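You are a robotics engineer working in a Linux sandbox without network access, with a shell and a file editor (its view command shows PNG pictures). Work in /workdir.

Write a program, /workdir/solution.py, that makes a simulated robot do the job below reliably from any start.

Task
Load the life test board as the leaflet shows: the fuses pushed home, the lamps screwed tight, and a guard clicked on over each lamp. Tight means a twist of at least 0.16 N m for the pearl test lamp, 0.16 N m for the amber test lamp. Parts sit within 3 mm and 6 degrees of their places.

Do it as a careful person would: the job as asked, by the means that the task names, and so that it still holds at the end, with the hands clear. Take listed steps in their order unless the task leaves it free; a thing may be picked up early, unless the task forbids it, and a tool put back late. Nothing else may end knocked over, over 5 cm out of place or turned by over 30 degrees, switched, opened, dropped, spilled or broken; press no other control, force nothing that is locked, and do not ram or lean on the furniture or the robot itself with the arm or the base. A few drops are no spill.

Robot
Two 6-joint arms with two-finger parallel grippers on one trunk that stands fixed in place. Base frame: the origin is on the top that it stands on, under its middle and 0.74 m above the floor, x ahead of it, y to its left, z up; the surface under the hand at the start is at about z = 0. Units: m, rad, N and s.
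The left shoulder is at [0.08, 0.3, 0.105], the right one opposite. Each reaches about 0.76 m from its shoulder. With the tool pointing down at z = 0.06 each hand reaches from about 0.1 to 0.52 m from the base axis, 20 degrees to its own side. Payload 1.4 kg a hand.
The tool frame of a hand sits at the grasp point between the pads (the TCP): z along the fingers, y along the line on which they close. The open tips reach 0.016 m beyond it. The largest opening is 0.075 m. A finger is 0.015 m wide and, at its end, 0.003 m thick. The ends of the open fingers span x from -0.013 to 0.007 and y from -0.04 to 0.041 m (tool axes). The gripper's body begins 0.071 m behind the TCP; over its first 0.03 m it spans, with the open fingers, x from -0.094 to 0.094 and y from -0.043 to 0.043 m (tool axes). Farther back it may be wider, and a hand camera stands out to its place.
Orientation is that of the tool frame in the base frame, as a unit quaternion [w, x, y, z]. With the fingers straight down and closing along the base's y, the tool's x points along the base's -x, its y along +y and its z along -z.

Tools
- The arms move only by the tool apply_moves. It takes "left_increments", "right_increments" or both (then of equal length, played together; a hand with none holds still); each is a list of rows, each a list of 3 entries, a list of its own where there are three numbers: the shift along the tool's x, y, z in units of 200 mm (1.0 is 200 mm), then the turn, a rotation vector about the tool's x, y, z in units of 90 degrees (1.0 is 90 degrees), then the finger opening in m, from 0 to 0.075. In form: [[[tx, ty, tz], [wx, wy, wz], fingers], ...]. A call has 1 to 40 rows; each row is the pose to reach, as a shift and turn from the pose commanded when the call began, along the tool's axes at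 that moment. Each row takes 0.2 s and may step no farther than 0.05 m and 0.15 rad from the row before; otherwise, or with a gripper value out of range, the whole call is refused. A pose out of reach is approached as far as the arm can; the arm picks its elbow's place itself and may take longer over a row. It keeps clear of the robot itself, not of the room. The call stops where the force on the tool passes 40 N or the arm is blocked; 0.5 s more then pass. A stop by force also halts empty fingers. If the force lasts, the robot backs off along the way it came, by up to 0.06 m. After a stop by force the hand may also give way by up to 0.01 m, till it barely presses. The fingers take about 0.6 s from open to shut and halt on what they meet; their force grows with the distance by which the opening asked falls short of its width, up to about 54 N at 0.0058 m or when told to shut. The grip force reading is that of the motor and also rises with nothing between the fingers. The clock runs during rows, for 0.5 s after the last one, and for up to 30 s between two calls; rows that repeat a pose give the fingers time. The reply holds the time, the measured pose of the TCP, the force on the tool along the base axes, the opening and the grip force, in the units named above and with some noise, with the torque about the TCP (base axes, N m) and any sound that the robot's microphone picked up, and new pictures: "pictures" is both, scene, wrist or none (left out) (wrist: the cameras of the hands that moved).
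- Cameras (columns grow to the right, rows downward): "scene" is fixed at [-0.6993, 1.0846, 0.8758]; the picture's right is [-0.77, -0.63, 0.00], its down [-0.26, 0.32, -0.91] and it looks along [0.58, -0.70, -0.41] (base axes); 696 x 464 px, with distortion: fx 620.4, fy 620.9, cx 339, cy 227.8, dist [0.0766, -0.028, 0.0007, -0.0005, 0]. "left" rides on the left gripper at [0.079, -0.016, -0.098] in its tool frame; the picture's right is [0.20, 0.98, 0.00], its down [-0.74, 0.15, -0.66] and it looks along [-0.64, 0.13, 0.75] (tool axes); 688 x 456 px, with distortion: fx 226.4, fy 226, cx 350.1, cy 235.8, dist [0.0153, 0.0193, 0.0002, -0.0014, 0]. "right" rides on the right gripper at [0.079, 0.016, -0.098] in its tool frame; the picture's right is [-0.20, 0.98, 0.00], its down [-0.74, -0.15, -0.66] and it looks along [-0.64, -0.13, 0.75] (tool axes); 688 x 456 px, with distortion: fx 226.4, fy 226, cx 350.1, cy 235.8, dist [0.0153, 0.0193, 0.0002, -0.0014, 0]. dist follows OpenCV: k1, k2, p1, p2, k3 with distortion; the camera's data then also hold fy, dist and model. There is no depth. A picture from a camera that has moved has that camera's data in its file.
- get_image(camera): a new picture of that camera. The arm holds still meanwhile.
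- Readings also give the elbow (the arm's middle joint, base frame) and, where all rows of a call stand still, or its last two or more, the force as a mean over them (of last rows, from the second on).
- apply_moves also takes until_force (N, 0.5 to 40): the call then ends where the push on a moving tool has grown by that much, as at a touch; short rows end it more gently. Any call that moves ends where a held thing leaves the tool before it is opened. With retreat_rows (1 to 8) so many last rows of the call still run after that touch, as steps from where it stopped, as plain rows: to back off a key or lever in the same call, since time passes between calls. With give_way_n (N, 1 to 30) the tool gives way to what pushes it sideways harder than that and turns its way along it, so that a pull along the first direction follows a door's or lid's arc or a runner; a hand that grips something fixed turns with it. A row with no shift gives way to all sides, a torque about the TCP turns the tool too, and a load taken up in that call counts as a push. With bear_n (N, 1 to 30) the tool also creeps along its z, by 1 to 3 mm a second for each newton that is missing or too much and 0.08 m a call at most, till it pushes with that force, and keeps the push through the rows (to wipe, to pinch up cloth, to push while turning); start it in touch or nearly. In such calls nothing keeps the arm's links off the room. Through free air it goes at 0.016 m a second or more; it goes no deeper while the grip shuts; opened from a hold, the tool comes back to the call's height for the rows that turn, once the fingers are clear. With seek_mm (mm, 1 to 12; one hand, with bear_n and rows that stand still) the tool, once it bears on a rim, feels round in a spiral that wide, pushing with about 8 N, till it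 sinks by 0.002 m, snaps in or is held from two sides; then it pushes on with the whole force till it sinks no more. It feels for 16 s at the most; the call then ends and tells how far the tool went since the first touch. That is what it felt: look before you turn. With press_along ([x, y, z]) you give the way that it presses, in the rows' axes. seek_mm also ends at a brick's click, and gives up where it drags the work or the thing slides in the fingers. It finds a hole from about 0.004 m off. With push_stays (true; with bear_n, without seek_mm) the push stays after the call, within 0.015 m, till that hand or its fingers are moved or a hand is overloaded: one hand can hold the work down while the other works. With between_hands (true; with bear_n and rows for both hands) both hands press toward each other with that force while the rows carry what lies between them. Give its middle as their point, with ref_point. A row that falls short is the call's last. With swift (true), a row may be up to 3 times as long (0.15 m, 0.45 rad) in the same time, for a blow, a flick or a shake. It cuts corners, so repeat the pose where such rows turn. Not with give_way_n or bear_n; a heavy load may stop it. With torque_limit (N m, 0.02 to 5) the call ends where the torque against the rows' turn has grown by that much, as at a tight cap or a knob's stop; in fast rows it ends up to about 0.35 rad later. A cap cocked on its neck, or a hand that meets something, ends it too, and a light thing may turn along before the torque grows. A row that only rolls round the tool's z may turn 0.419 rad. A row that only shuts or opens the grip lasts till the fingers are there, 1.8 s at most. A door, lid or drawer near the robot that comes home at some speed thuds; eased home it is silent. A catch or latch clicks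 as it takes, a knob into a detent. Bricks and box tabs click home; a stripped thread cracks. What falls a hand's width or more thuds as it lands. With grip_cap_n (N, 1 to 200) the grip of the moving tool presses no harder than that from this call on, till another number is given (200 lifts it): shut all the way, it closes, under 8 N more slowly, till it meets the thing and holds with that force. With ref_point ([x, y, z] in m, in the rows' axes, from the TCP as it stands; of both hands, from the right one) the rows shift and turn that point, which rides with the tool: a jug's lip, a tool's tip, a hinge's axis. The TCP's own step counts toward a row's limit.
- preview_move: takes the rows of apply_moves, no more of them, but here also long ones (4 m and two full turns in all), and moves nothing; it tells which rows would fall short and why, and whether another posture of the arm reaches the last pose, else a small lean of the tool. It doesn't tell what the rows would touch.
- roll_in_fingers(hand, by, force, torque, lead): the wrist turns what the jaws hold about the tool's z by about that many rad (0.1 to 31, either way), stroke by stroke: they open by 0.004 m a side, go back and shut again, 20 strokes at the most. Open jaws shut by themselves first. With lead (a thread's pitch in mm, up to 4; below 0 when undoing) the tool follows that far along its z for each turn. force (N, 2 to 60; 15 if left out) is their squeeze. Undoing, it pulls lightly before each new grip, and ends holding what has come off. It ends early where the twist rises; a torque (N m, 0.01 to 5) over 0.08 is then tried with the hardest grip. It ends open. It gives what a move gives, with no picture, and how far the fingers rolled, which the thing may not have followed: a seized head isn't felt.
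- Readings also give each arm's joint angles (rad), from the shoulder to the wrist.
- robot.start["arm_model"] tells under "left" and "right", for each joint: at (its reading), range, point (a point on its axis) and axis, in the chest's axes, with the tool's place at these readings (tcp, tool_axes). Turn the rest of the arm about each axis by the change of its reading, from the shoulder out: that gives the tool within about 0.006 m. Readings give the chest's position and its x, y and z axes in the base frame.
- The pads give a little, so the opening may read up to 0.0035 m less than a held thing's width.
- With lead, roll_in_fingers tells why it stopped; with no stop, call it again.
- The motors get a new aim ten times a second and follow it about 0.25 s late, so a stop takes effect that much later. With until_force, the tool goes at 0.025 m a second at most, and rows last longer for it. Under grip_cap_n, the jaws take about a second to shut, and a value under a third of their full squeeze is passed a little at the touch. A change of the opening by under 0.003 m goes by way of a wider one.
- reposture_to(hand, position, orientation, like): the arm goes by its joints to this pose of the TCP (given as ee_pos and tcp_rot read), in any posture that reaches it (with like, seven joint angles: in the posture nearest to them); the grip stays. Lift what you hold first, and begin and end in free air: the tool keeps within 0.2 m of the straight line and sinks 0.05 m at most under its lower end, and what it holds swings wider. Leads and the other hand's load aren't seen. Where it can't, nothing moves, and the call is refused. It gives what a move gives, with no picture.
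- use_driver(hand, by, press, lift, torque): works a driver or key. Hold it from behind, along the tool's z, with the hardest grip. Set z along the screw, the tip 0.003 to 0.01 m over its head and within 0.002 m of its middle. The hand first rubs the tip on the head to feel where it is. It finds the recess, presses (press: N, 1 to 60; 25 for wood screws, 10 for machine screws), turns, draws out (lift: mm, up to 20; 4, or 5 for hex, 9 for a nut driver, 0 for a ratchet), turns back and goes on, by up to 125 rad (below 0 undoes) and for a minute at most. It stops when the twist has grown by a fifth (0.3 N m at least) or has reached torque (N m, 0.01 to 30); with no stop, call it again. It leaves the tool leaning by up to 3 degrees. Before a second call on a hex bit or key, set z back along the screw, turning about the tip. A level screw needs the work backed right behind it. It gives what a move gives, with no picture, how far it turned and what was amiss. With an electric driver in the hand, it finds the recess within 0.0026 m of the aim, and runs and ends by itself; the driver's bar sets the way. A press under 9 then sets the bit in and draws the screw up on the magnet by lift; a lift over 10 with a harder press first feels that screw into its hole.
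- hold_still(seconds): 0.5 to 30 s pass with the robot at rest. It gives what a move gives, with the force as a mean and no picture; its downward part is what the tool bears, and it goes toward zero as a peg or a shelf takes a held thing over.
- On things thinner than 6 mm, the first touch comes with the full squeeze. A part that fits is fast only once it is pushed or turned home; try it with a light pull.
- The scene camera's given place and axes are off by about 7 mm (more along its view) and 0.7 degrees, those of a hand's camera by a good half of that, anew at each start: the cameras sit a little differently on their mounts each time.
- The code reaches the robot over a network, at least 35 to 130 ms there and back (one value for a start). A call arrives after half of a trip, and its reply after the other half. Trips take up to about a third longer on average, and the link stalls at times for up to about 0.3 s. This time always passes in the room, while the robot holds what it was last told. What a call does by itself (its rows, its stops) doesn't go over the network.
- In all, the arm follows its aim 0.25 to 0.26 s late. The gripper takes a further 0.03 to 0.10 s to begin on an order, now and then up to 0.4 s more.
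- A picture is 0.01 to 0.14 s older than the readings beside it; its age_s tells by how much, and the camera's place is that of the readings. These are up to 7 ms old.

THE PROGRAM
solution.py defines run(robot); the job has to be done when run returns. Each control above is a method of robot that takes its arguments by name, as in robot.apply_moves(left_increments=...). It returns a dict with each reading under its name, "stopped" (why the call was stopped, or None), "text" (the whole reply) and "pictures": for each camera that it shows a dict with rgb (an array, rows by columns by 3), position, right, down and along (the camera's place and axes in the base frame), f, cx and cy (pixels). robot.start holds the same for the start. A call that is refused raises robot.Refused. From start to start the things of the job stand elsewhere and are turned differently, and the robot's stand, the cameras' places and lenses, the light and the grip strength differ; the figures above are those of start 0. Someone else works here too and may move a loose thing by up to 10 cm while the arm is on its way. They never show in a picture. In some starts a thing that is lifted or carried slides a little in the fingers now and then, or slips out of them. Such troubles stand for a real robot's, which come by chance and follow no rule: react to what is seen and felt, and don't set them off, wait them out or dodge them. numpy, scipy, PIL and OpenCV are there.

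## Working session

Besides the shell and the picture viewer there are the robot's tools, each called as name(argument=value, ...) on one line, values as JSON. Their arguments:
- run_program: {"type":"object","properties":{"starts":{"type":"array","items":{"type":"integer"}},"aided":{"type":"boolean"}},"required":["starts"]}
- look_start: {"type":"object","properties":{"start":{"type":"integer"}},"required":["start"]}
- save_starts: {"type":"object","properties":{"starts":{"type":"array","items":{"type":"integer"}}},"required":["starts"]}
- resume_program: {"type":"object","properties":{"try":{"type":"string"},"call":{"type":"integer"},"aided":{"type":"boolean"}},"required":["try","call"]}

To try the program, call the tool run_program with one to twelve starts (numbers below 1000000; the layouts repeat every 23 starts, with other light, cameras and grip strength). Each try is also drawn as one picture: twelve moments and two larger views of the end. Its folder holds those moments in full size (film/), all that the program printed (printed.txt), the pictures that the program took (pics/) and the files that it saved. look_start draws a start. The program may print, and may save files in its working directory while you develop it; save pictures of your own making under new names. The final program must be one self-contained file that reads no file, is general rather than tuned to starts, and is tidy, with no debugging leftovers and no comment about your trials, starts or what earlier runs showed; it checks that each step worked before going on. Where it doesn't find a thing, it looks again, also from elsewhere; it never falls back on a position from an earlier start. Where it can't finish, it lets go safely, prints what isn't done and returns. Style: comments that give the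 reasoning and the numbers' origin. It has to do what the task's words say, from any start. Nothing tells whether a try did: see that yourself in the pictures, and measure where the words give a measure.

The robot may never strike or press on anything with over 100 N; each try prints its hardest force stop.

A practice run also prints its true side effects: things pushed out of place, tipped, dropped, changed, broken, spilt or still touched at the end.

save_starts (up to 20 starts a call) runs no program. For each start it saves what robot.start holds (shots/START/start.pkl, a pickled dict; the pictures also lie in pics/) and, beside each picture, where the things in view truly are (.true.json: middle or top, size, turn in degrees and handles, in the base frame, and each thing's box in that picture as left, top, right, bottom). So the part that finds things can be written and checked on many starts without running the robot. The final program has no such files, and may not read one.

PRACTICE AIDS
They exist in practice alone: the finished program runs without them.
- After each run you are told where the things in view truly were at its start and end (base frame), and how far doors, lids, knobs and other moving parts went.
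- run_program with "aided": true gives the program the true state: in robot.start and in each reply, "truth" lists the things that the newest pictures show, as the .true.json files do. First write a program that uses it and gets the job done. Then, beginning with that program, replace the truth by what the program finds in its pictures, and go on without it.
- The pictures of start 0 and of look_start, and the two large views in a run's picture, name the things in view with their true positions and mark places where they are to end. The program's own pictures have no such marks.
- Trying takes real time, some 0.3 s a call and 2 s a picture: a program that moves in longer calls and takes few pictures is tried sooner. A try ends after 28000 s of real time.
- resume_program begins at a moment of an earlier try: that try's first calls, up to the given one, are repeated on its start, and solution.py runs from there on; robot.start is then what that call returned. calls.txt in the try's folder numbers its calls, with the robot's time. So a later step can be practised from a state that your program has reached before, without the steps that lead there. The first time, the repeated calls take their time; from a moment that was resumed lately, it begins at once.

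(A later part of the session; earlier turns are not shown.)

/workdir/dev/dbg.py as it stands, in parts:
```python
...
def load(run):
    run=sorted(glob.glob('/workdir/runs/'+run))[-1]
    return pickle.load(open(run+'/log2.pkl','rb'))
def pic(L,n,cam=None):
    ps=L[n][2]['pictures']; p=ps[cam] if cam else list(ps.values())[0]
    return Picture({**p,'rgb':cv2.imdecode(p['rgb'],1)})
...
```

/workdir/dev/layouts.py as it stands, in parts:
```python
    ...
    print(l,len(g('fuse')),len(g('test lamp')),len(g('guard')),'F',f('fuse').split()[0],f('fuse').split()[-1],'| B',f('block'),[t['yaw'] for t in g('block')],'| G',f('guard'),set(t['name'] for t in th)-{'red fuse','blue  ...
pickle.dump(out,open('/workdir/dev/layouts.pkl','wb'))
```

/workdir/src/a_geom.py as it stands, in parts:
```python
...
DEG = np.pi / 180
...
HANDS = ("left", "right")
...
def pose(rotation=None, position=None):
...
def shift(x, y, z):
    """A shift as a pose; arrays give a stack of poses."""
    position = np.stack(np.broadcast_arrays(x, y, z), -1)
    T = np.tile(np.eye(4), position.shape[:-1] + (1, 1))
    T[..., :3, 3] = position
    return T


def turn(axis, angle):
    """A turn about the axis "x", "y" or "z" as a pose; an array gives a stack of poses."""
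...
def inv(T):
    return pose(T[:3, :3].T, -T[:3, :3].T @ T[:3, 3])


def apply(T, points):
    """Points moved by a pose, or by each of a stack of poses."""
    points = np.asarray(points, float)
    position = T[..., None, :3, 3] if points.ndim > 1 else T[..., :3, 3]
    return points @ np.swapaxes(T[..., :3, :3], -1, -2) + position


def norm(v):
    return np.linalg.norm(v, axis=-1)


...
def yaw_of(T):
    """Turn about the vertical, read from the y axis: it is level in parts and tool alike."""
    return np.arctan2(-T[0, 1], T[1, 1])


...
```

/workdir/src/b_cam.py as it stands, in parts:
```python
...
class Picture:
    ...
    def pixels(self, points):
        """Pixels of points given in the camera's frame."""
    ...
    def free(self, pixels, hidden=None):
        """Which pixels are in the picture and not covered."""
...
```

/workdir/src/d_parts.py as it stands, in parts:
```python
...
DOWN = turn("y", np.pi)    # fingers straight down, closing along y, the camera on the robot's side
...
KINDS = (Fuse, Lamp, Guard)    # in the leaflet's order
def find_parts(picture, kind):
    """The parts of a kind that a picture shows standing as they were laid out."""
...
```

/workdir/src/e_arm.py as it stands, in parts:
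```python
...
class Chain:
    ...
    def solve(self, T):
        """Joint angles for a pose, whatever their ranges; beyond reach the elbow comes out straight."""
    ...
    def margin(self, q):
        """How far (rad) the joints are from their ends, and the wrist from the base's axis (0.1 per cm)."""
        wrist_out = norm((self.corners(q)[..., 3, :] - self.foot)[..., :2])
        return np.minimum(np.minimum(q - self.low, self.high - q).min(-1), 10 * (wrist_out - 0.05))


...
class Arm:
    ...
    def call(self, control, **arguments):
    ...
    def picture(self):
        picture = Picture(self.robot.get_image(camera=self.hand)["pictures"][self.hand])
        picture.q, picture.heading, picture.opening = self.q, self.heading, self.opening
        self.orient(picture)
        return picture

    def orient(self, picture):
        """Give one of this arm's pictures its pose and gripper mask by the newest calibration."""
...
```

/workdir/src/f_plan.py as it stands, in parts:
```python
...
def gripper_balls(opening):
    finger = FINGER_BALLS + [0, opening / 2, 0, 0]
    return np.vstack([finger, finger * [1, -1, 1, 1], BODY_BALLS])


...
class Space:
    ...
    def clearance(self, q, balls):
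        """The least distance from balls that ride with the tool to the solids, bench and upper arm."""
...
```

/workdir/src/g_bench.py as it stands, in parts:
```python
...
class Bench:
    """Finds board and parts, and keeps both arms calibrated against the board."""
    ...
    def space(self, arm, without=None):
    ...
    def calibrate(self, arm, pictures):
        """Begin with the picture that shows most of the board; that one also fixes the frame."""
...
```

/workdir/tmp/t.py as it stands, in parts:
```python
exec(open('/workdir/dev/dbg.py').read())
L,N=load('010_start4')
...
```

run_program(starts=[0,2,3,6,7,8,9,13,15,18,20,22], aided=true)

```text
start 0: the program ran to its end; ended at 47 s after 30 calls; force stops 0; side effects: none; picture: runs/011_start0/film.png
truly, at the start (base frame, m): red fuse middle [0.187, -0.103, 0.023], turned -86.0 degrees; blue fuse middle [0.193, -0.199, 0.023], turned -86.0 degrees; red fuse middle [0.19, -0.151, 0.023], turned -86.0 degrees; red fuse middle [0.197, -0.247, 0.023], turned -86.0 degrees; blue fuse middle [0.184, -0.056, 0.023], turned -86.0 degrees; pearl test lamp middle [0.395, -0.558, 0.049], turned -78.0 degrees; amber test lamp middle [0.306, -0.499, 0.049], turned -78.0 degrees; pearl test lamp middle [0.461, -0.505, 0.049], turned -78.0 degrees; pearl test lamp middle [0.322, -0.573, 0.049], turned -78.0 degrees; amber test lamp middle [0.379, -0.483, 0.049], turned -78.0 degrees; wire guard middle [0.113, 0.084, 0.057], turned -99.0 degrees; wire guard middle [0.208, 0.101, 0.057], turned -67.0 degrees; wire guard middle [0.298, 0.085, 0.057], turned -107.0 degrees; wire guard middle [0.414, 0.091, 0.057], turned -108.0 degrees; small parts crate middle [0.62, 0.28, 0.045], turned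 -91.0 degrees; lamp holding block middle [0.387, -0.521, 0.012], turned -78.0 degrees
truly, at the end (base frame, m): red fuse middle [0.187, -0.103, 0.023], turned -86.0 degrees; blue fuse middle [0.193, -0.199, 0.023], turned -86.0 degrees; red fuse middle [0.19, -0.151, 0.023], turned -86.0 degrees; red fuse middle [0.197, -0.247, 0.023], turned -86.0 degrees; blue fuse middle [0.184, -0.056, 0.023], turned -86.0 degrees; pearl test lamp middle [0.395, -0.558, 0.049], turned -78.0 degrees; amber test lamp middle [0.306, -0.499, 0.049], turned -78.0 degrees; pearl test lamp middle [0.461, -0.505, 0.049], turned -78.0 degrees; pearl test lamp middle [0.322, -0.573, 0.049], turned -78.0 degrees; amber test lamp middle [0.379, -0.483, 0.049], turned -78.0 degrees; wire guard middle [0.113, 0.084, 0.057], turned -99.0 degrees; wire guard middle [0.208, 0.101, 0.057], turned -67.0 degrees; wire guard middle [0.21, 0.205, 0.057], turned -88.0 degrees; wire guard middle [0.298, 0.085, 0.057], turned -107.0 degrees; wire guard middle [0.414, 0.091, 0.057], turned -108.0 degrees; lamp holding block middle [0.387, -0.521, 0.012], turned -78.0 degrees

start 2: the program ran to its end; ended at 46 s after 30 calls; force stops 0; side effects: none; picture: runs/011_start2/film.png
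truly, at the start (base frame, m): red fuse middle [0.189, 0.377, 0.023], turned -89.0 degrees; blue fuse middle [0.191, 0.281, 0.023], turned -89.0 degrees; red fuse middle [0.19, 0.329, 0.023], turned -89.0 degrees; red fuse middle [0.191, 0.233, 0.023], turned -89.0 degrees; blue fuse middle [0.188, 0.425, 0.023], turned -89.0 degrees; pearl test lamp middle [0.351, -0.083, 0.049], turned -84.0 degrees; amber test lamp middle [0.269, -0.016, 0.049], turned -84.0 degrees; pearl test lamp middle [0.422, -0.037, 0.049], turned -84.0 degrees; amber test lamp middle [0.343, -0.007, 0.049], turned -84.0 degrees; wire guard middle [0.098, 0.671, 0.057], turned -78.0 degrees; wire guard middle [0.144, 0.557, 0.057], turned -73.0 degrees; wire guard middle [0.252, 0.687, 0.057], turned -125.0 degrees; wire guard middle [0.227, 0.582, 0.057], turned -89.0 degrees; wire guard middle [0.421, 0.56, 0.057], turned -128.0 degrees; leaflet middle [0.582, 0.377, 0.133], turned -92.0 degrees; fuse holding strip middle [0.19, 0.329, 0.009], turned -89.0 degrees
truly, at the end (base frame, m): red fuse middle [0.189, 0.377, 0.023], turned -89.0 degrees; blue fuse middle [0.191, 0.281, 0.023], turned -89.0 degrees; red fuse middle [0.19, 0.329, 0.023], turned -89.0 degrees; red fuse middle [0.191, 0.233, 0.023], turned -89.0 degrees; blue fuse middle [0.188, 0.425, 0.023], turned -89.0 degrees; pearl test lamp middle [0.351, -0.083, 0.049], turned -84.0 degrees; amber test lamp middle [0.269, -0.016, 0.049], turned -84.0 degrees; pearl test lamp middle [0.422, -0.037, 0.049], turned -84.0 degrees; pearl test lamp middle [0.277, -0.091, 0.049], turned -84.0 degrees; amber test lamp middle [0.343, -0.007, 0.049], turned -84.0 degrees; wire guard middle [0.098, 0.671, 0.057], turned -78.0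 degrees; wire guard middle [0.144, 0.557, 0.057], turned -73.0 degrees; wire guard middle [0.252, 0.687, 0.057], turned -125.0 degrees; wire guard middle [0.227, 0.582, 0.057], turned -89.0 degrees; wire guard middle [0.421, 0.56, 0.057], turned -128.0 degrees; fuse holding strip middle [0.19, 0.329, 0.009], turned -89.0 degrees

start 3: the program ran to its end; ended at 48 s after 30 calls; force stops 0; side effects: none; picture: runs/011_start3/film.png
truly, at the start (base frame, m): red fuse middle [0.15, -0.074, 0.023], turned -74.0 degrees; blue fuse middle [0.176, -0.166, 0.023], turned -74.0 degrees; red fuse middle [0.163, -0.12, 0.023], turned -74.0 degrees; red fuse middle [0.189, -0.213, 0.023], turned -74.0 degrees; blue fuse middle [0.137, -0.028, 0.023], turned -74.0 degrees; pearl test lamp middle [0.395, -0.582, 0.049], turned -56.0 degrees; amber test lamp middle [0.29, -0.562, 0.049], turned -56.0 degrees; pearl test lamp middle [0.435, -0.508, 0.049], turned -56.0 degrees; pearl test lamp middle [0.333, -0.624, 0.049], turned -56.0 degrees; amber test lamp middle [0.352, -0.519, 0.049], turned -56.0 degrees; wire guard middle [0.115, 0.094, 0.057], turned -82.0 degrees; wire guard middle [0.225, 0.055, 0.057], turned -89.0 degrees; wire guard middle [0.227, 0.202, 0.057], turned -65.0 degrees; wire guard middle [0.428, 0.018, 0.057], turned -94.0 degrees; wire guard middle [0.417, 0.108, 0.057], turned -81.0 degrees; small parts crate middle [0.62, 0.28, 0.045], turned -91.0 degrees
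truly, at the end (base frame, m): red fuse middle [0.15, -0.074, 0.023], turned -74.0 degrees; blue fuse middle [0.176, -0.166, 0.023], turned -74.0 degrees; red fuse middle [0.163, -0.12, 0.023], turned -74.0 degrees; red fuse middle [0.189, -0.213, 0.023], turned -74.0 degrees; blue fuse middle [0.137, -0.028, 0.023], turned -74.0 degrees; pearl test lamp middle [0.395, -0.582, 0.049], turned -56.0 degrees; amber test lamp middle [0.29, -0.562, 0.049], turned -56.0 degrees; pearl test lamp middle [0.435, -0.508, 0.049], turned -56.0 degrees; pearl test lamp middle [0.333, -0.624, 0.049], turned -56.0 degrees; amber test lamp middle [0.352, -0.519, 0.049], turned -56.0 degrees; wire guard middle [0.115, 0.094, 0.057], turned -82.0 degrees; wire guard middle [0.225, 0.055, 0.057], turned -89.0 degrees; wire guard middle [0.227, 0.202, 0.057], turned -65.0 degrees; wire guard middle [0.428, 0.018, 0.057], turned -94.0 degrees; wire guard middle [0.417, 0.108, 0.057], turned -81.0 degrees; lamp holding block middle [0.373, -0.551, 0.012], turned -56.0 degrees

start 6: the program ran to its end; ended at 46 s after 30 calls; force stops 0; side effects: none; picture: runs/011_start6/film.png
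truly, at the start (base frame, m): red fuse middle [0.166, 0.115, 0.023], turned -91.0 degrees; blue fuse middle [0.164, 0.019, 0.023], turned -91.0 degrees; red fuse middle [0.165, 0.067, 0.023], turned -91.0 degrees; red fuse middle [0.163, -0.029, 0.023], turned -91.0 degrees; blue fuse middle [0.167, 0.163, 0.023], turned -91.0 degrees; pearl test lamp middle [0.268, -0.243, 0.049], turned -76.0 degrees; amber test lamp middle [0.177, -0.187, 0.049], turned -76.0 degrees; pearl test lamp middle [0.332, -0.188, 0.049], turned -76.0 degrees; amber test lamp middle [0.25, -0.169, 0.049], turned -76.0 degrees; wire guard middle [0.111, 0.441, 0.057], turned -65.0 degrees; wire guard middle [0.175, 0.334, 0.057], turned -78.0 degrees; wire guard middle [0.281, 0.532, 0.057], turned -68.0 degrees; wire guard middle [0.295, 0.42, 0.057], turned -111.0 degrees; wire guard middle [0.433, 0.491, 0.057], turned -108.0 degrees; lamp holding block middle [0.259, -0.206, 0.012], turned -76.0 degrees; leaflet middle [0.489, 0.21, 0.133], turned -89.0 degrees
truly, at the end (base frame, m): red fuse middle [0.166, 0.115, 0.023], turned -91.0 degrees; blue fuse middle [0.164, 0.019, 0.023], turned -91.0 degrees; red fuse middle [0.165, 0.067, 0.023], turned -91.0 degrees; red fuse middle [0.163, -0.029, 0.023], turned -91.0 degrees; blue fuse middle [0.167, 0.163, 0.023], turned -91.0 degrees; pearl test lamp middle [0.268, -0.243, 0.049], turned -76.0 degrees; amber test lamp middle [0.177, -0.187, 0.049], turned -76.0 degrees; pearl test lamp middle [0.332, -0.188, 0.049], turned -76.0 degrees; amber test lamp middle [0.25, -0.169, 0.049], turned -76.0 degrees; wire guard middle [0.111, 0.441, 0.057], turned -65.0 degrees; wire guard middle [0.175, 0.334, 0.057], turned -78.0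 degrees; wire guard middle [0.281, 0.532, 0.057], turned -68.0 degrees; wire guard middle [0.295, 0.42, 0.057], turned -111.0 degrees; wire guard middle [0.433, 0.491, 0.057], turned -108.0 degrees; lamp holding block middle [0.259, -0.206, 0.012], turned -76.0 degrees

start 7: the program ran to its end; ended at 45 s after 30 calls; force stops 0; side effects: none; picture: runs/011_start7/film.png
truly, at the start (base frame, m): red fuse middle [0.154, 0.121, 0.023], turned -109.0 degrees; blue fuse middle [0.123, 0.03, 0.023], turned -109.0 degrees; red fuse middle [0.138, 0.076, 0.023], turned -109.0 degrees; red fuse middle [0.107, -0.015, 0.023], turned -109.0 degrees; blue fuse middle [0.17, 0.167, 0.023], turned -109.0 degrees; pearl test lamp middle [0.441, -0.265, 0.049], turned -71.0 degrees; amber test lamp middle [0.345, -0.219, 0.049], turned -71.0 degrees; pearl test lamp middle [0.499, -0.205, 0.049], turned -71.0 degrees; pearl test lamp middle [0.371, -0.29, 0.049], turned -71.0 degrees; amber test lamp middle [0.416, -0.194, 0.049], turned -71.0 degrees; wire guard middle [0.189, 0.305, 0.057], turned -103.0 degrees; wire guard middle [0.244, 0.479, 0.057], turned -84.0 degrees; wire guard middle [0.272, 0.36, 0.057], turned -95.0 degrees; wire guard middle [0.361, 0.438, 0.057], turned -83.0 degrees; lamp holding block middle [0.429, -0.23, 0.012], turned -71.0 degrees; leaflet middle [0.541, 0.184, 0.133], turned -91.0 degrees
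truly, at the end (base frame, m): red fuse middle [0.154, 0.121, 0.023], turned -109.0 degrees; blue fuse middle [0.123, 0.03, 0.023], turned -109.0 degrees; red fuse middle [0.138, 0.076, 0.023], turned -109.0 degrees; red fuse middle [0.107, -0.015, 0.023], turned -109.0 degrees; blue fuse middle [0.17, 0.167, 0.023], turned -109.0 degrees; pearl test lamp middle [0.441, -0.265, 0.049], turned -71.0 degrees; amber test lamp middle [0.345, -0.219, 0.049], turned -71.0 degrees; pearl test lamp middle [0.499, -0.205, 0.049], turned -71.0 degrees; pearl test lamp middle [0.371, -0.29, 0.049], turned -71.0 degrees; amber test lamp middle [0.416, -0.194, 0.049], turned -71.0 degrees; wire guard middle [0.138, 0.472, 0.057], turned -62.0 degrees; wire guard middle [0.189, 0.305, 0.057], turned -103.0 degrees; wire guard middle [0.244, 0.479, 0.057], turned -84.0 degrees; wire guard middle [0.272, 0.36, 0.057], turned -95.0 degrees; wire guard middle [0.361, 0.438, 0.057], turned -83.0 degrees

start 8: the program ran to its end; ended at 47 s after 30 calls; force stops 0; side effects: none; picture: runs/011_start8/film.png
truly, at the start (base frame, m): red fuse middle [0.18, -0.064, 0.023], turned -91.0 degrees; blue fuse middle [0.178, -0.16, 0.023], turned -91.0 degrees; red fuse middle [0.179, -0.112, 0.023], turned -91.0 degrees; red fuse middle [0.177, -0.208, 0.023], turned -91.0 degrees; blue fuse middle [0.181, -0.016, 0.023], turned -91.0 degrees; pearl test lamp middle [0.319, -0.555, 0.049], turned -90.0 degrees; amber test lamp middle [0.243, -0.479, 0.049], turned -90.0 degrees; pearl test lamp middle [0.394, -0.516, 0.049], turned -90.0 degrees; pearl test lamp middle [0.244, -0.555, 0.049], turned -90.0 degrees; amber test lamp middle [0.318, -0.479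, 0.049], turned -90.0 degrees; wire guard middle [0.106, 0.158, 0.057], turned -74.0 degrees; wire guard middle [0.14, 0.069, 0.057], turned -83.0 degrees; wire guard middle [0.309, 0.064, 0.057], turned -92.0 degrees; wire guard middle [0.444, 0.134, 0.057], turned -122.0 degrees; lamp holding block middle [0.319, -0.517, 0.012], turned -90.0 degrees; small parts crate middle [0.62, 0.28, 0.045], turned -91.0 degrees
truly, at the end (base frame, m): red fuse middle [0.18, -0.064, 0.023], turned -91.0 degrees; blue fuse middle [0.178, -0.16, 0.023], turned -91.0 degrees; red fuse middle [0.179, -0.112, 0.023], turned -91.0 degrees; red fuse middle [0.177, -0.208, 0.023], turned -91.0 degrees; blue fuse middle [0.181, -0.016, 0.023], turned -91.0 degrees; pearl test lamp middle [0.319, -0.555, 0.049], turned -90.0 degrees; amber test lamp middle [0.243, -0.479, 0.049], turned -90.0 degrees; pearl test lamp middle [0.394, -0.516, 0.049], turned -90.0 degrees; pearl test lamp middle [0.244, -0.555, 0.049], turned -90.0 degrees; amber test lamp middle [0.318, -0.479, 0.049], turned -90.0 degrees; wire guard middle [0.106, 0.158, 0.057], turned -74.0 degrees; wire guard middle [0.14, 0.069, 0.057], turned -83.0 degrees; wire guard middle [0.271, 0.161, 0.057], turned -54.0 degrees; wire guard middle [0.309, 0.064, 0.057], turned -92.0 degrees; wire guard middle [0.444, 0.134, 0.057], turned -122.0 degrees; lamp holding block middle [0.319, -0.517, 0.012], turned -90.0 degrees

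start 9: the program ran to its end; ended at 45 s after 30 calls; force stops 0; side effects: none; picture: runs/011_start9/film.png
truly, at the start (base frame, m): red fuse middle [0.16, -0.089, 0.023], turned -93.0 degrees; blue fuse middle [0.156, -0.185, 0.023], turned -93.0 degrees; red fuse middle [0.158, -0.137, 0.023], turned -93.0 degrees; red fuse middle [0.153, -0.233, 0.023], turned -93.0 degrees; blue fuse middle [0.163, -0.041, 0.023], turned -93.0 degrees; pearl test lamp middle [0.198, -0.559, 0.049], turned -114.0 degrees; amber test lamp middle [0.161, -0.459, 0.049], turned -114.0 degrees; pearl test lamp middle [0.282, -0.555, 0.049], turned -114.0 degrees; pearl test lamp middle [0.13, -0.528, 0.049], turned -114.0 degrees; amber test lamp middle [0.23, -0.489, 0.049], turned -114.0 degrees; wire guard middle [0.117, 0.13, 0.057], turned -55.0 degrees; wire guard middle [0.161, 0.036, 0.057], turned -93.0 degrees; wire guard middle [0.252, 0.208, 0.057], turned -84.0 degrees; wire guard middle [0.245, 0.093, 0.057], turned -78.0 degrees; wire guard middle [0.463, 0.139, 0.057], turned -83.0 degrees; leaflet middle [0.523, -0.15, 0.133], turned -87.0 degrees
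truly, at the end (base frame, m): red fuse middle [0.16, -0.089, 0.023], turned -93.0 degrees; blue fuse middle [0.156, -0.185, 0.023], turned -93.0 degrees; red fuse middle [0.158, -0.137, 0.023], turned -93.0 degrees; red fuse middle [0.153, -0.233, 0.023], turned -93.0 degrees; blue fuse middle [0.163, -0.041, 0.023], turned -93.0 degrees; pearl test lamp middle [0.198, -0.559, 0.049], turned -114.0 degrees; amber test lamp middle [0.161, -0.459, 0.049], turned -114.0 degrees; pearl test lamp middle [0.282, -0.555, 0.049], turned -114.0 degrees; pearl test lamp middle [0.13, -0.528, 0.049], turned -114.0 degrees; amber test lamp middle [0.23, -0.489, 0.049], turned -114.0 degrees; wire guard middle [0.117, 0.13, 0.057], turned -55.0 degrees; wire guard middle [0.161, 0.036, 0.057], turned -93.0 degrees; wire guard middle [0.252, 0.208, 0.057], turned -84.0 degrees; wire guard middle [0.245, 0.093, 0.057], turned -78.0 degrees; wire guard middle [0.463, 0.139, 0.057], turned -83.0 degrees; lamp holding block middle [0.214, -0.524, 0.012], turned -114.0 degrees

start 13: the program ran to its end; ended at 44 s after 30 calls; force stops 0; side effects: none; picture: runs/011_start13/film.png
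truly, at the start (base frame, m): red fuse middle [0.154, 0.073, 0.023], turned -89.0 degrees; blue fuse middle [0.156, -0.023, 0.023], turned -89.0 degrees; red fuse middle [0.155, 0.025, 0.023], turned -89.0 degrees; red fuse middle [0.157, -0.071, 0.023], turned -89.0 degrees; blue fuse middle [0.153, 0.121, 0.023], turned -89.0 degrees; pearl test lamp middle [0.385, -0.289, 0.049], turned -92.0 degrees; amber test lamp middle [0.313, -0.21, 0.049], turned -92.0 degrees; pearl test lamp middle [0.461, -0.253, 0.049], turned -92.0 degrees; pearl test lamp middle [0.31, -0.286, 0.049], turned -92.0 degrees; amber test lamp middle [0.388, -0.213, 0.049], turned -92.0 degrees; wire guard middle [0.133, 0.424, 0.057], turned -90.0 degrees; wire guard middle [0.161, 0.283, 0.057], turned -108.0 degrees; wire guard middle [0.259, 0.491, 0.057], turned -99.0 degrees; wire guard middle [0.225, 0.39, 0.057], turned -90.0 degrees; wire guard middle [0.39, 0.415, 0.057], turned -76.0 degrees; lamp holding block middle [0.386, -0.251, 0.012], turned -92.0 degrees
truly, at the end (base frame, m): red fuse middle [0.154, 0.073, 0.023], turned -89.0 degrees; blue fuse middle [0.156, -0.023, 0.023], turned -89.0 degrees; red fuse middle [0.155, 0.025, 0.023], turned -89.0 degrees; red fuse middle [0.157, -0.071, 0.023], turned -89.0 degrees; blue fuse middle [0.153, 0.121, 0.023], turned -89.0 degrees; pearl test lamp middle [0.385, -0.289, 0.049], turned -92.0 degrees; amber test lamp middle [0.313, -0.21, 0.049], turned -92.0 degrees; pearl test lamp middle [0.461, -0.253, 0.049], turned -92.0 degrees; pearl test lamp middle [0.31, -0.286, 0.049], turned -92.0 degrees; amber test lamp middle [0.388, -0.213, 0.049], turned -92.0 degrees; wire guard middle [0.133, 0.424, 0.057],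 turned -90.0 degrees; wire guard middle [0.161, 0.283, 0.057], turned -108.0 degrees; wire guard middle [0.259, 0.491, 0.057], turned -99.0 degrees; wire guard middle [0.225, 0.39, 0.057], turned -90.0 degrees; wire guard middle [0.39, 0.415, 0.057], turned -76.0 degrees; lamp holding block middle [0.386, -0.251, 0.012], turned -92.0 degrees

start 15: the program ran to its end; ended at 46 s after 30 calls; force stops 0; side effects: none; picture: runs/011_start15/film.png
truly, at the start (base frame, m): red fuse middle [0.162, 0.184, 0.023], turned -99.0 degrees; blue fuse middle [0.147, 0.089, 0.023], turned -99.0 degrees; red fuse middle [0.154, 0.136, 0.023], turned -99.0 degrees; red fuse middle [0.139, 0.042, 0.023], turned -99.0 degrees; blue fuse middle [0.17, 0.231, 0.023], turned -99.0 degrees; pearl test lamp middle [0.257, -0.172, 0.049], turned -101.0 degrees; amber test lamp middle [0.197, -0.084, 0.049], turned -101.0 degrees; pearl test lamp middle [0.338, -0.149, 0.049], turned -101.0 degrees; pearl test lamp middle [0.183, -0.159, 0.049], turned -101.0 degrees; amber test lamp middle [0.271, -0.098, 0.049], turned -101.0 degrees; wire guard middle [0.109, 0.471, 0.057], turned -82.0 degrees; wire guard middle [0.29, 0.504, 0.057], turned -81.0 degrees; wire guard middle [0.416, 0.522, 0.057], turned -106.0 degrees; leaflet middle [0.593, 0.324, 0.133], turned -91.0 degrees; lamp holding block middle [0.264, -0.135, 0.012], turned -101.0 degrees; fuse holding strip middle [0.154, 0.136, 0.009], turned -99.0 degrees
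truly, at the end (base frame, m): red fuse middle [0.162, 0.184, 0.023], turned -99.0 degrees; blue fuse middle [0.147, 0.089, 0.023], turned -99.0 degrees; red fuse middle [0.154, 0.136, 0.023], turned -99.0 degrees; red fuse middle [0.139, 0.042, 0.023], turned -99.0 degrees; blue fuse middle [0.17, 0.231, 0.023], turned -99.0 degrees; amber test lamp middle [0.197, -0.084, 0.049], turned -101.0 degrees; pearl test lamp middle [0.338, -0.149, 0.049], turned -101.0 degrees; pearl test lamp middle [0.183, -0.159, 0.049], turned -101.0 degrees; amber test lamp middle [0.271, -0.098, 0.049], turned -101.0 degrees; wire guard middle [0.109, 0.471, 0.057], turned -82.0 degrees; wire guard middle [0.191, 0.483, 0.057], turned -80.0 degrees; wire guard middle [0.245, 0.592, 0.057], turned -115.0 degrees; wire guard middle [0.29, 0.504, 0.057], turned -81.0 degrees; wire guard middle [0.416, 0.522, 0.057], turned -106.0 degrees; fuse holding strip middle [0.154, 0.136, 0.009], turned -99.0 degrees; lamp holding block middle [0.264, -0.135, 0.012], turned -101.0 degrees

start 18: the program ran to its end; ended at 46 s after 30 calls; force stops 0; side effects: none; picture: runs/011_start18/film.png
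truly, at the start (base frame, m): red fuse middle [0.15, -0.07, 0.023], turned -95.0 degrees; blue fuse middle [0.142, -0.166, 0.023], turned -95.0 degrees; red fuse middle [0.146, -0.118, 0.023], turned -95.0 degrees; red fuse middle [0.138, -0.214, 0.023], turned -95.0 degrees; blue fuse middle [0.155, -0.022, 0.023], turned -95.0 degrees; pearl test lamp middle [0.387, -0.494, 0.049], turned -52.0 degrees; amber test lamp middle [0.282, -0.48, 0.049], turned -52.0 degrees; pearl test lamp middle [0.424, -0.419, 0.049], turned -52.0 degrees; pearl test lamp middle [0.328, -0.54, 0.049], turned -52.0 degrees; amber test lamp middle [0.341, -0.434, 0.049], turned -52.0 degrees; wire guard middle [0.09, 0.141, 0.057], turned -103.0 degrees; wire guard middle [0.173, 0.109, 0.057], turned -94.0 degrees; wire guard middle [0.263, 0.283, 0.057], turned -84.0 degrees; wire guard middle [0.254, 0.192, 0.057], turned -90.0 degrees; wire guard middle [0.362, 0.203, 0.057], turned -91.0 degrees; lamp holding block middle [0.364, -0.464, 0.012], turned -52.0 degrees
truly, at the end (base frame, m): red fuse middle [0.15, -0.07, 0.023], turned -95.0 degrees; blue fuse middle [0.142, -0.166, 0.023], turned -95.0 degrees; red fuse middle [0.146, -0.118, 0.023], turned -95.0 degrees; red fuse middle [0.138, -0.214, 0.023], turned -95.0 degrees; blue fuse middle [0.155, -0.022, 0.023], turned -95.0 degrees; pearl test lamp middle [0.387, -0.494, 0.049], turned -52.0 degrees; amber test lamp middle [0.282, -0.48, 0.049], turned -52.0 degrees; pearl test lamp middle [0.424, -0.419, 0.049], turned -52.0 degrees; pearl test lamp middle [0.328, -0.54, 0.049], turned -52.0 degrees; amber test lamp middle [0.341, -0.434, 0.049], turned -52.0 degrees; wire guard middle [0.09, 0.141, 0.057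], turned -103.0 degrees; wire guard middle [0.173, 0.109, 0.057], turned -94.0 degrees; wire guard middle [0.263, 0.283, 0.057], turned -84.0 degrees; wire guard middle [0.254, 0.192, 0.057], turned -90.0 degrees; wire guard middle [0.362, 0.203, 0.057], turned -91.0 degrees; lamp holding block middle [0.364, -0.464, 0.012], turned -52.0 degrees

start 20: the program ran to its end; ended at 45 s after 30 calls; force stops 0; side effects: none; picture: runs/011_start20/film.png
truly, at the start (base frame, m): red fuse middle [0.164, 0.221, 0.023], turned -87.0 degrees; blue fuse middle [0.169, 0.125, 0.023], turned -87.0 degrees; red fuse middle [0.167, 0.173, 0.023], turned -87.0 degrees; red fuse middle [0.172, 0.077, 0.023], turned -87.0 degrees; blue fuse middle [0.162, 0.268, 0.023], turned -87.0 degrees; pearl test lamp middle [0.299, -0.268, 0.049], turned -104.0 degrees; pearl test lamp middle [0.381, -0.25, 0.049], turned -104.0 degrees; pearl test lamp middle [0.226, -0.25, 0.049], turned -104.0 degrees; amber test lamp middle [0.317, -0.195, 0.049], turned -104.0 degrees; wire guard middle [0.187, 0.51, 0.057], turned -120.0 degrees; wire guard middle [0.217, 0.406, 0.057], turned -94.0 degrees; wire guard middle [0.305, 0.481, 0.057], turned -92.0 degrees; wire guard middle [0.42, 0.291, 0.057], turned -86.0 degrees; wire guard middle [0.348, 0.393, 0.057], turned -85.0 degrees; lamp holding block middle [0.308, -0.232, 0.012], turned -104.0 degrees; leaflet middle [0.595, 0.196, 0.133], turned -97.0 degrees
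truly, at the end (base frame, m): red fuse middle [0.164, 0.221, 0.023], turned -87.0 degrees; blue fuse middle [0.169, 0.125, 0.023], turned -87.0 degrees; red fuse middle [0.167, 0.173, 0.023], turned -87.0 degrees; red fuse middle [0.172, 0.077, 0.023], turned -87.0 degrees; blue fuse middle [0.162, 0.268, 0.023], turned -87.0 degrees; pearl test lamp middle [0.299, -0.268, 0.049], turned -104.0 degrees; amber test lamp middle [0.245, -0.176, 0.049], turned -104.0 degrees; pearl test lamp middle [0.381, -0.25, 0.049], turned -104.0 degrees; pearl test lamp middle [0.226, -0.25, 0.049], turned -104.0 degrees; amber test lamp middle [0.317, -0.195, 0.049], turned -104.0 degrees; wire guard middle [0.187, 0.51, 0.057], turned -120.0 degrees; wire guard middle [0.217, 0.406, 0.057], turned -94.0 degrees; wire guard middle [0.305, 0.481, 0.057], turned -92.0 degrees; wire guard middle [0.42, 0.291, 0.057], turned -86.0 degrees; wire guard middle [0.348, 0.393, 0.057], turned -85.0 degrees; lamp holding block middle [0.308, -0.232, 0.012], turned -104.0 degrees

start 22: the program ran to its end; ended at 44 s after 30 calls; force stops 0; side effects: none; picture: runs/011_start22/film.png
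truly, at the start (base frame, m): red fuse middle [0.184, 0.028, 0.023], turned -95.0 degrees; blue fuse middle [0.199, 0.219, 0.023], turned -95.0 degrees; pearl test lamp middle [0.274, -0.226, 0.049], turned -72.0 degrees; amber test lamp middle [0.179, -0.178, 0.049], turned -72.0 degrees; pearl test lamp middle [0.333, -0.167, 0.049], turned -72.0 degrees; pearl test lamp middle [0.203, -0.25, 0.049], turned -72.0 degrees; amber test lamp middle [0.25, -0.154, 0.049], turned -72.0 degrees; wire guard middle [0.116, 0.476, 0.057], turned -108.0 degrees; wire guard middle [0.188, 0.352, 0.057], turned -99.0 degrees; wire guard middle [0.277, 0.54, 0.057], turned -53.0 degrees; wire guard middle [0.297, 0.437, 0.057], turned -111.0 degrees; wire guard middle [0.398, 0.491, 0.057], turned -88.0 degrees; leaflet middle [0.57, 0.201, 0.133], turned -81.0 degrees; lamp holding block middle [0.262, -0.19, 0.012], turned -72.0 degrees; fuse holding strip middle [0.192, 0.123, 0.009], turned -95.0 degrees; small parts crate middle [0.62, 0.63, 0.045], turned -91.0 degrees
truly, at the end (base frame, m): red fuse middle [0.195, 0.171, 0.023], turned -95.0 degrees; blue fuse middle [0.188, 0.076, 0.023], turned -95.0 degrees; red fuse middle [0.192, 0.123, 0.023], turned -95.0 degrees; red fuse middle [0.184, 0.028, 0.023], turned -95.0 degrees; blue fuse middle [0.199, 0.219, 0.023], turned -95.0 degrees; pearl test lamp middle [0.274, -0.226, 0.049], turned -72.0 degrees; amber test lamp middle [0.179, -0.178, 0.049], turned -72.0 degrees; pearl test lamp middle [0.333, -0.167, 0.049], turned -72.0 degrees; pearl test lamp middle [0.203, -0.25, 0.049], turned -72.0 degrees; amber test lamp middle [0.25, -0.154, 0.049], turned -72.0 degrees; wire guard middle [0.116, 0.476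, 0.057], turned -108.0 degrees; wire guard middle [0.188, 0.352, 0.057], turned -99.0 degrees; wire guard middle [0.277, 0.54, 0.057], turned -53.0 degrees; wire guard middle [0.297, 0.437, 0.057], turned -111.0 degrees; wire guard middle [0.398, 0.491, 0.057], turned -88.0 degrees; lamp holding block middle [0.262, -0.19, 0.012], turned -72.0 degrees
```

```bash
cd /workdir && cat > dev/t_survey.py <<'E'
exec(open('/workdir/dev/dbg.py').read())
np.set_printoptions(precision=1)
if '-v' not in sys.argv: note=lambda *a:None
LAY=pickle.load(open('/workdir/dev/layouts.pkl','rb'))
def replay(run):
    L,N=load(run)
    class R: start=L[0][2]
    b=Bench(R); pics={h:[] for h in HANDS}; truth={}
    for n,(name,kw,r) in enumerate(L[1:],1):
        for t in r.get('truth') or []: truth[tuple(t['centre'])]=t
        if name=='get_image':
            a=b.arms[HANDS.index(kw['camera'])]; p=pic(L,n); p.q,p.heading,p.opening,p.n=a.q,a.heading,a.opening,n; a.orient(p); pics[a.hand].append(p)
        else:
            a=b.arms[0 if 'left_increments' in kw or kw.get('hand')=='left' else 1]; R.x=staticmethod(lambda:r); a.call('x')
    return b,pics,list(truth.values())
for run in [a for a in sys.argv[1:] if a[0]!='-']:
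    b,pics,truth=replay(run); t0=time.time()
    for a in b.arms: b.calibrate(a,pics[a.hand][:4]); [a.orient(p) for p in pics[a.hand]]
    t1=time.time()
    Y=round(b.board[1,3]*20)/20; W=shift(.3,Y,0)@inv(b.board)
    print(run,'Y',Y,b.board[:2,3]*1e3,round(yaw_of(b.board)/DEG,1),[(a.calibration.finger_views,a.calibration.board_views) for a in b.arms],round(t1-t0,1))
    for kind in KINDS:
        S=sorted((p for h in HANDS for P in pics[h][:4] for p in find_parts(P,kind)),key=lambda p:-p.quality); M=[]
        for s in S:
            same=[p for p in M if norm(p.pose[:2,3]-s.pose[:2,3])<.025 and p.colour==s.colour]
            if same: same[0].evidence+=s.evidence
            else: M.append(s)
        T=[t for t in truth if t['name'].endswith(kind.name)]; out=[]
        for t in T:
            m=[p for p in M if norm((W@p.pose)[:2,3]-t['centre'][:2])<.02 and (p.colour in t['name'] or kind is Guard)]
            if m: out.append('%.0f/%.1f'%(norm((W@m[0].pose)[:2,3]-t['centre'][:2])*1e3,m[0].evidence)+('/%.0f'%(yaw_of(W@m[0].pose)/DEG-t['yaw']-90) if kind is Fuse else '')); M.remove(m[0])
            else: out.append('MISS%s%s'%(t['name'][0],t['centre'][:2]))
        print('  ',kind.name,*out,'| false',*['%s%d,%d/%.1f'%(p.colour[0],*((W@p.pose)[:2,3]*1e3),p.evidence) for p in M])
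    print('  ',round(time.time()-t1,1))
E
export OMP_NUM_THREADS=1 OPENBLAS_NUM_THREADS=1; (python3 dev/t_survey.py 011_start{0,2,3,6,7,8} > tmp/o1 2>&1 &  python3 dev/t_survey.py 011_start{9,13,15,18,20,22} > tmp/o2 2>&1; wait); cat tmp/o1 tmp/o2; tail -qn 2 runs/011_*/trace.txt | cut -c1-100 | head -12
```

```text
011_start0 Y -0.2 [ 292.9 -203.8] -0.9 [(4, 2), (4, 4)] 4.4
   fuse 1/1.7/0 1/1.6/-0 1/1.8/-0 MISSr[0.197, -0.247] 1/3.5/-0 | false
   lamp MISSp[0.395, -0.558] 2/1.6 2/2.0 1/0.5 2/2.4 | false p259,782/1.6 p274,-112/0.2
   guard 2/0.2 1/1.1 1/1.6 1/1.6 3/0.2 | false
   7.9
011_start2 Y 0.3 [297.4 303.5] 2.8 [(4, 4), (4, 2)] 5.2
   fuse 0/0.6/-1 MISSb[0.191, 0.281] MISSr[0.19, 0.329] MISSr[0.191, 0.233] 0/1.3/-1 | false
   lamp 2/0.5 2/3.5 MISSp[0.422, -0.037] 1/0.6 1/3.2 | false
   guard MISSw[0.098, 0.671] 1/0.6 2/0.6 1/0.9 1/0.2 | false
   8.0
011_start3 Y -0.2 [ 331.  -194.4] 4.1 [(4, 2), (4, 3)] 6.0
   fuse 0/1.7/-1 1/1.3/-0 0/1.6/-1 MISSr[0.189, -0.213] 0/2.0/-1 | false
   lamp MISSp[0.395, -0.582] 2/0.8 5/4.4 3/0.7 5/1.0 | false p259,778/1.5 p552,73/0.2
   guard 1/0.4 2/1.6 1/0.4 7/0.2 0/2.4 | false
   7.3
011_start6 Y 0.15 [308.9 155.1] 1.0 [(4, 3), (4, 2)] 5.6
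   fuse MISSr[0.166, 0.115] 0/1.3/0 1/0.5/0 1/2.2/0 0/0.6/-0 | false
   lamp 1/4.2 2/1.7 1/3.9 1/6.7 1/0.8 | false
   guard MISSw[0.111, 0.441] MISSw[0.175, 0.334] 1/0.8 4/1.2 2/1.1 | false
   8.6
011_start7 Y 0.1 [295.4  99.4] -0.3 [(4, 3), (4, 2)] 5.3
   fuse 0/0.6/0 1/0.7/2 1/0.8/2 0/1.3/3 MISSb[0.17, 0.167] | false
   lamp 1/1.5 2/6.6 5/2.9 3/2.7 3/7.9 | false
   guard MISSw[0.189, 0.305] 1/0.6 1/0.7 2/1.1 1/0.8 | false
   6.8
011_start8 Y -0.2 [ 290.1 -205.8] -0.9 [(4, 2), (4, 4)] 4.9
   fuse 1/0.9/-0 1/1.4/-0 1/1.3/-1 MISSr[0.177, -0.208] 1/2.7/-1 | false
   lamp 2/0.5 2/2.0 3/1.2 3/1.4 2/2.1 | false p261,783/1.7
   guard 1/0.3 1/0.2 1/1.5 1/2.1 2/2.1 | false
   5.6
011_start9 Y -0.2 [ 309.6 -197.6] 1.1 [(4, 2), (4, 4)] 5.5
   fuse 0/1.2/2 1/0.7/-2 0/1.2/-2 MISSr[0.153, -0.233] 1/1.4/2 | false
   lamp 1/1.7 0/1.7 3/0.8 1/1.0 1/2.0 | false p260,782/1.0
   guard 0/0.2 2/1.4 1/1.7 1/1.5 1/1.2 | false
   5.1
011_start13 Y 0.1 [282.3  80.7] -1.8 [(4, 3), (4, 2)] 5.7
   fuse 6/0.2/-1 1/0.8/-1 3/0.7/1 1/1.4/-1 MISSb[0.153, 0.121] | false
   lamp 2/1.3 1/5.0 1/1.3 2/2.0 1/5.2 | false
   guard 1/0.6 MISSw[0.161, 0.283] 1/0.5 1/0.6 1/1.0 | false
   9.2
011_start15 Y 0.2 [298.6 197.7] 2.0 [(4, 4), (4, 2)] 6.0
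   fuse MISSr[0.162, 0.184] 0/0.8/1 MISSr[0.154, 0.136] 2/0.8/-1 MISSb[0.17, 0.231] | false
   lamp 0/3.3 2/3.4 0/4.1 1/1.9 1/4.2 | false
   guard 1/0.2 2/0.7 3/0.9 2/0.5 3/0.9 | false
   10.2
011_start18 Y -0.1 [ 293.1 -104.2] -1.3 [(4, 2), (4, 3)] 5.6
   fuse 1/0.8/-2 1/0.4/0 1/0.5/-1 MISSr[0.138, -0.214] 1/2.1/-0 | false
   lamp 3/1.1 2/1.7 1/2.1 MISSp[0.328, -0.54] 2/2.7 | false p260,867/0.8
   guard 1/0.4 1/0.8 3/1.7 2/1.1 2/1.9 | false
   6.9
011_start20 Y 0.1 [300.6  99.4] -2.8 [(4, 3), (4, 2)] 5.3
   fuse MISSr[0.164, 0.221] MISSb[0.169, 0.125] 1/0.6/-0 11/0.4/-4 MISSb[0.162, 0.268] | false
   lamp 2/3.3 3/3.3 1/2.6 1/7.8 0/4.9 | false
   guard 2/0.8 1/0.3 3/0.8 2/1.5 2/1.3 | false
   6.5
011_start22 Y 0.15 [298.2 134.1] -3.5 [(4, 3), (4, 2)] 4.3
   fuse 0/3.0/2 0/1.0/-1 1/1.0/1 0/1.3/2 9/0.4/10 | false
   lamp 1/2.9 2/1.7 1/4.0 1/0.9 1/4.2 | false p499,-481/0.3 p272,137/0.2
   guard 2/0.7 MISSw[0.188, 0.352] 2/0.7 1/1.2 2/1.6 | false
   7.1
[30 47s] [[ -9.76 -10.94 -13.79 -12.   -10.   -17.53]
 [  4.92  15.    12.    11.39  10.    14.89]]
[30 44s] [[ -7.32 -12.55 -13.17 -12.   -10.   -11.87]
 [  8.15  15.    15.07  11.59  10.    16.42]]
[30 46s] [[ -8.02 -12.5  -18.   -12.   -10.   -11.79]
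 [  7.58  15.    13.64  12.    10.    15.4 ]]
[30 46s] [[ -5.16 -14.57 -12.   -12.   -10.   -12.33]
 [  9.04  15.    17.13   9.46  10.    14.77]]
[30 46s] [[ -5.84 -14.   -13.61 -12.   -10.   -12.4 ]
 [  8.99  15.    13.83  12.    10.    15.71]]
[30 45s] [[ -6.01 -14.8  -14.43 -12.   -10.   -11.04]
 [  6.39  15.    14.56  12.    10.    13.68]]
```

```bash
cd /workdir && cat > tmp/t.py <<'E'
exec(open('/workdir/dev/dbg.py').read())
L,N=load('011_start0')
class R: start=L[0][2]
b=Bench(R)
P={a.hand:pic(L,[n for n,l in enumerate(L) if l[1].get('camera')==a.hand][0]) for a in b.arms}
def region(x0,x1,y0,y1):
    g=np.stack(np.meshgrid(np.arange(x0,x1,.015),np.arange(y0,y1,.015)),-1).reshape(-1,2); g=np.vstack([g,g*[1,-1]])
    g=g[(norm(np.abs(g)-[.06,.3])>.09)&(norm(g)>.09)]; return np.c_[g,0*g[:,0]]
ring=lambda r,z:[[r,0,z],[-r,0,z],[0,r,z],[0,-r,z]]
pts=np.vstack([region(.09,.225,0,.46)[:,None]+np.array(ring(.015,.017)+ring(.015,.041)),region(.1,.52,0,.66)[:,None]+np.array(ring(.022,.069)+ring(.01,.09)),region(.06,.49,0,.74)[:,None]+np.array(ring(.028,0)+ring(.008,.11))])
C={}
for az in range(-80,91,10):
  for r in (.17,.2,.26):
    for roll in (-100,-75,-50,-25,0,25,50,75,100):
        v=0
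        for a in b.arms:
            q=a.chain.solve(shift(*a.chain.foot)@turn('z',a.side*az*DEG)@shift(r,0,.2)@turn('y',-10*DEG)@DOWN)+[0,0,0,0,0,-a.side*roll*DEG]
            p=P[a.hand]; p.q,p.heading,p.opening=q,0,.075; a.orient(p)
            loc=apply(inv(p.pose),pts); v=v+((p.free(p.pixels(loc))&(loc[...,2]>.02)).all(1)&(norm(loc[:,0])<.56))
        if az==0 and roll==0: print(r,a.chain.margin(q),b.space(a).clearance(q,gripper_balls(.075)))
        C[az,r,roll]=v
keys=list(C); A=np.array([C[k] for k in keys])
for n in (4,5,6):
    best=None
    for trial in range(12):
        sel=list(np.random.randint(len(keys),size=n))
        for it in range(4*n):
            sel.pop(0); s=(0.12**(A[sel].sum(0)+A)).sum(1); sel.append(s.argmin())
        if best is None or s.min()<best[0]: best=s.min(),sel
    sel=best[1]; c=A[sel].sum(0); print(n,sorted(keys[i] for i in sel),(c==0).mean(),(c==1).mean())
    for k in range(4):
        s=(0.12**(A[sel].sum(0)+A)).sum(1); sel.append(s.argmin()); c=A[sel].sum(0); print('   +',keys[sel[-1]],(c==0).mean(),(c==1).mean())
E
python3 tmp/t.py
```

```text
0.17 0.018822791983723164 0.025
0.2 0.050818039161544704 0.025
0.26 0.07687155264836854 0.025
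4 [(-60, 0.26, 25), (-30, 0.17, 0), (30, 0.17, 0), (50, 0.2, -100)] 0.005644885391720835 0.27984946972288743
   + (60, 0.17, -50) 0.00376325692781389 0.12435853575094082
   + (30, 0.17, -50) 0.00376325692781389 0.04396168320218953
   + (-60, 0.17, 100) 0.00034211426616489907 0.01847417037290455
   + (60, 0.2, -100) 0.0 0.009237085186452275
5 [(-60, 0.26, 25), (-50, 0.17, 25), (20, 0.17, 0), (30, 0.2, 25), (50, 0.17, -100)] 0.0023947998631542937 0.10793705097502566
   + (50, 0.17, -50) 0.001539514197742046 0.034724598015737254
   + (-60, 0.26, -75) 0.0 0.026342798494697228
   + (60, 0.17, 50) 0.0 0.006671228190215532
   + (0, 0.17, 50) 0.0 0.0027369141293191925
6 [(-60, 0.2, 25), (-50, 0.2, 50), (20, 0.17, 0), (30, 0.2, 25), (50, 0.17, -100), (60, 0.17, -75)] 0.00017105713308244953 0.041908997605200136
   + (20, 0.26, -25) 0.00017105713308244953 0.02223742730071844
   + (20, 0.17, 25) 0.0 0.008552856654122478
   + (-60, 0.17, 100) 0.0 0.00017105713308244953
   + (50, 0.2, -75) 0.0 0.00017105713308244953
```

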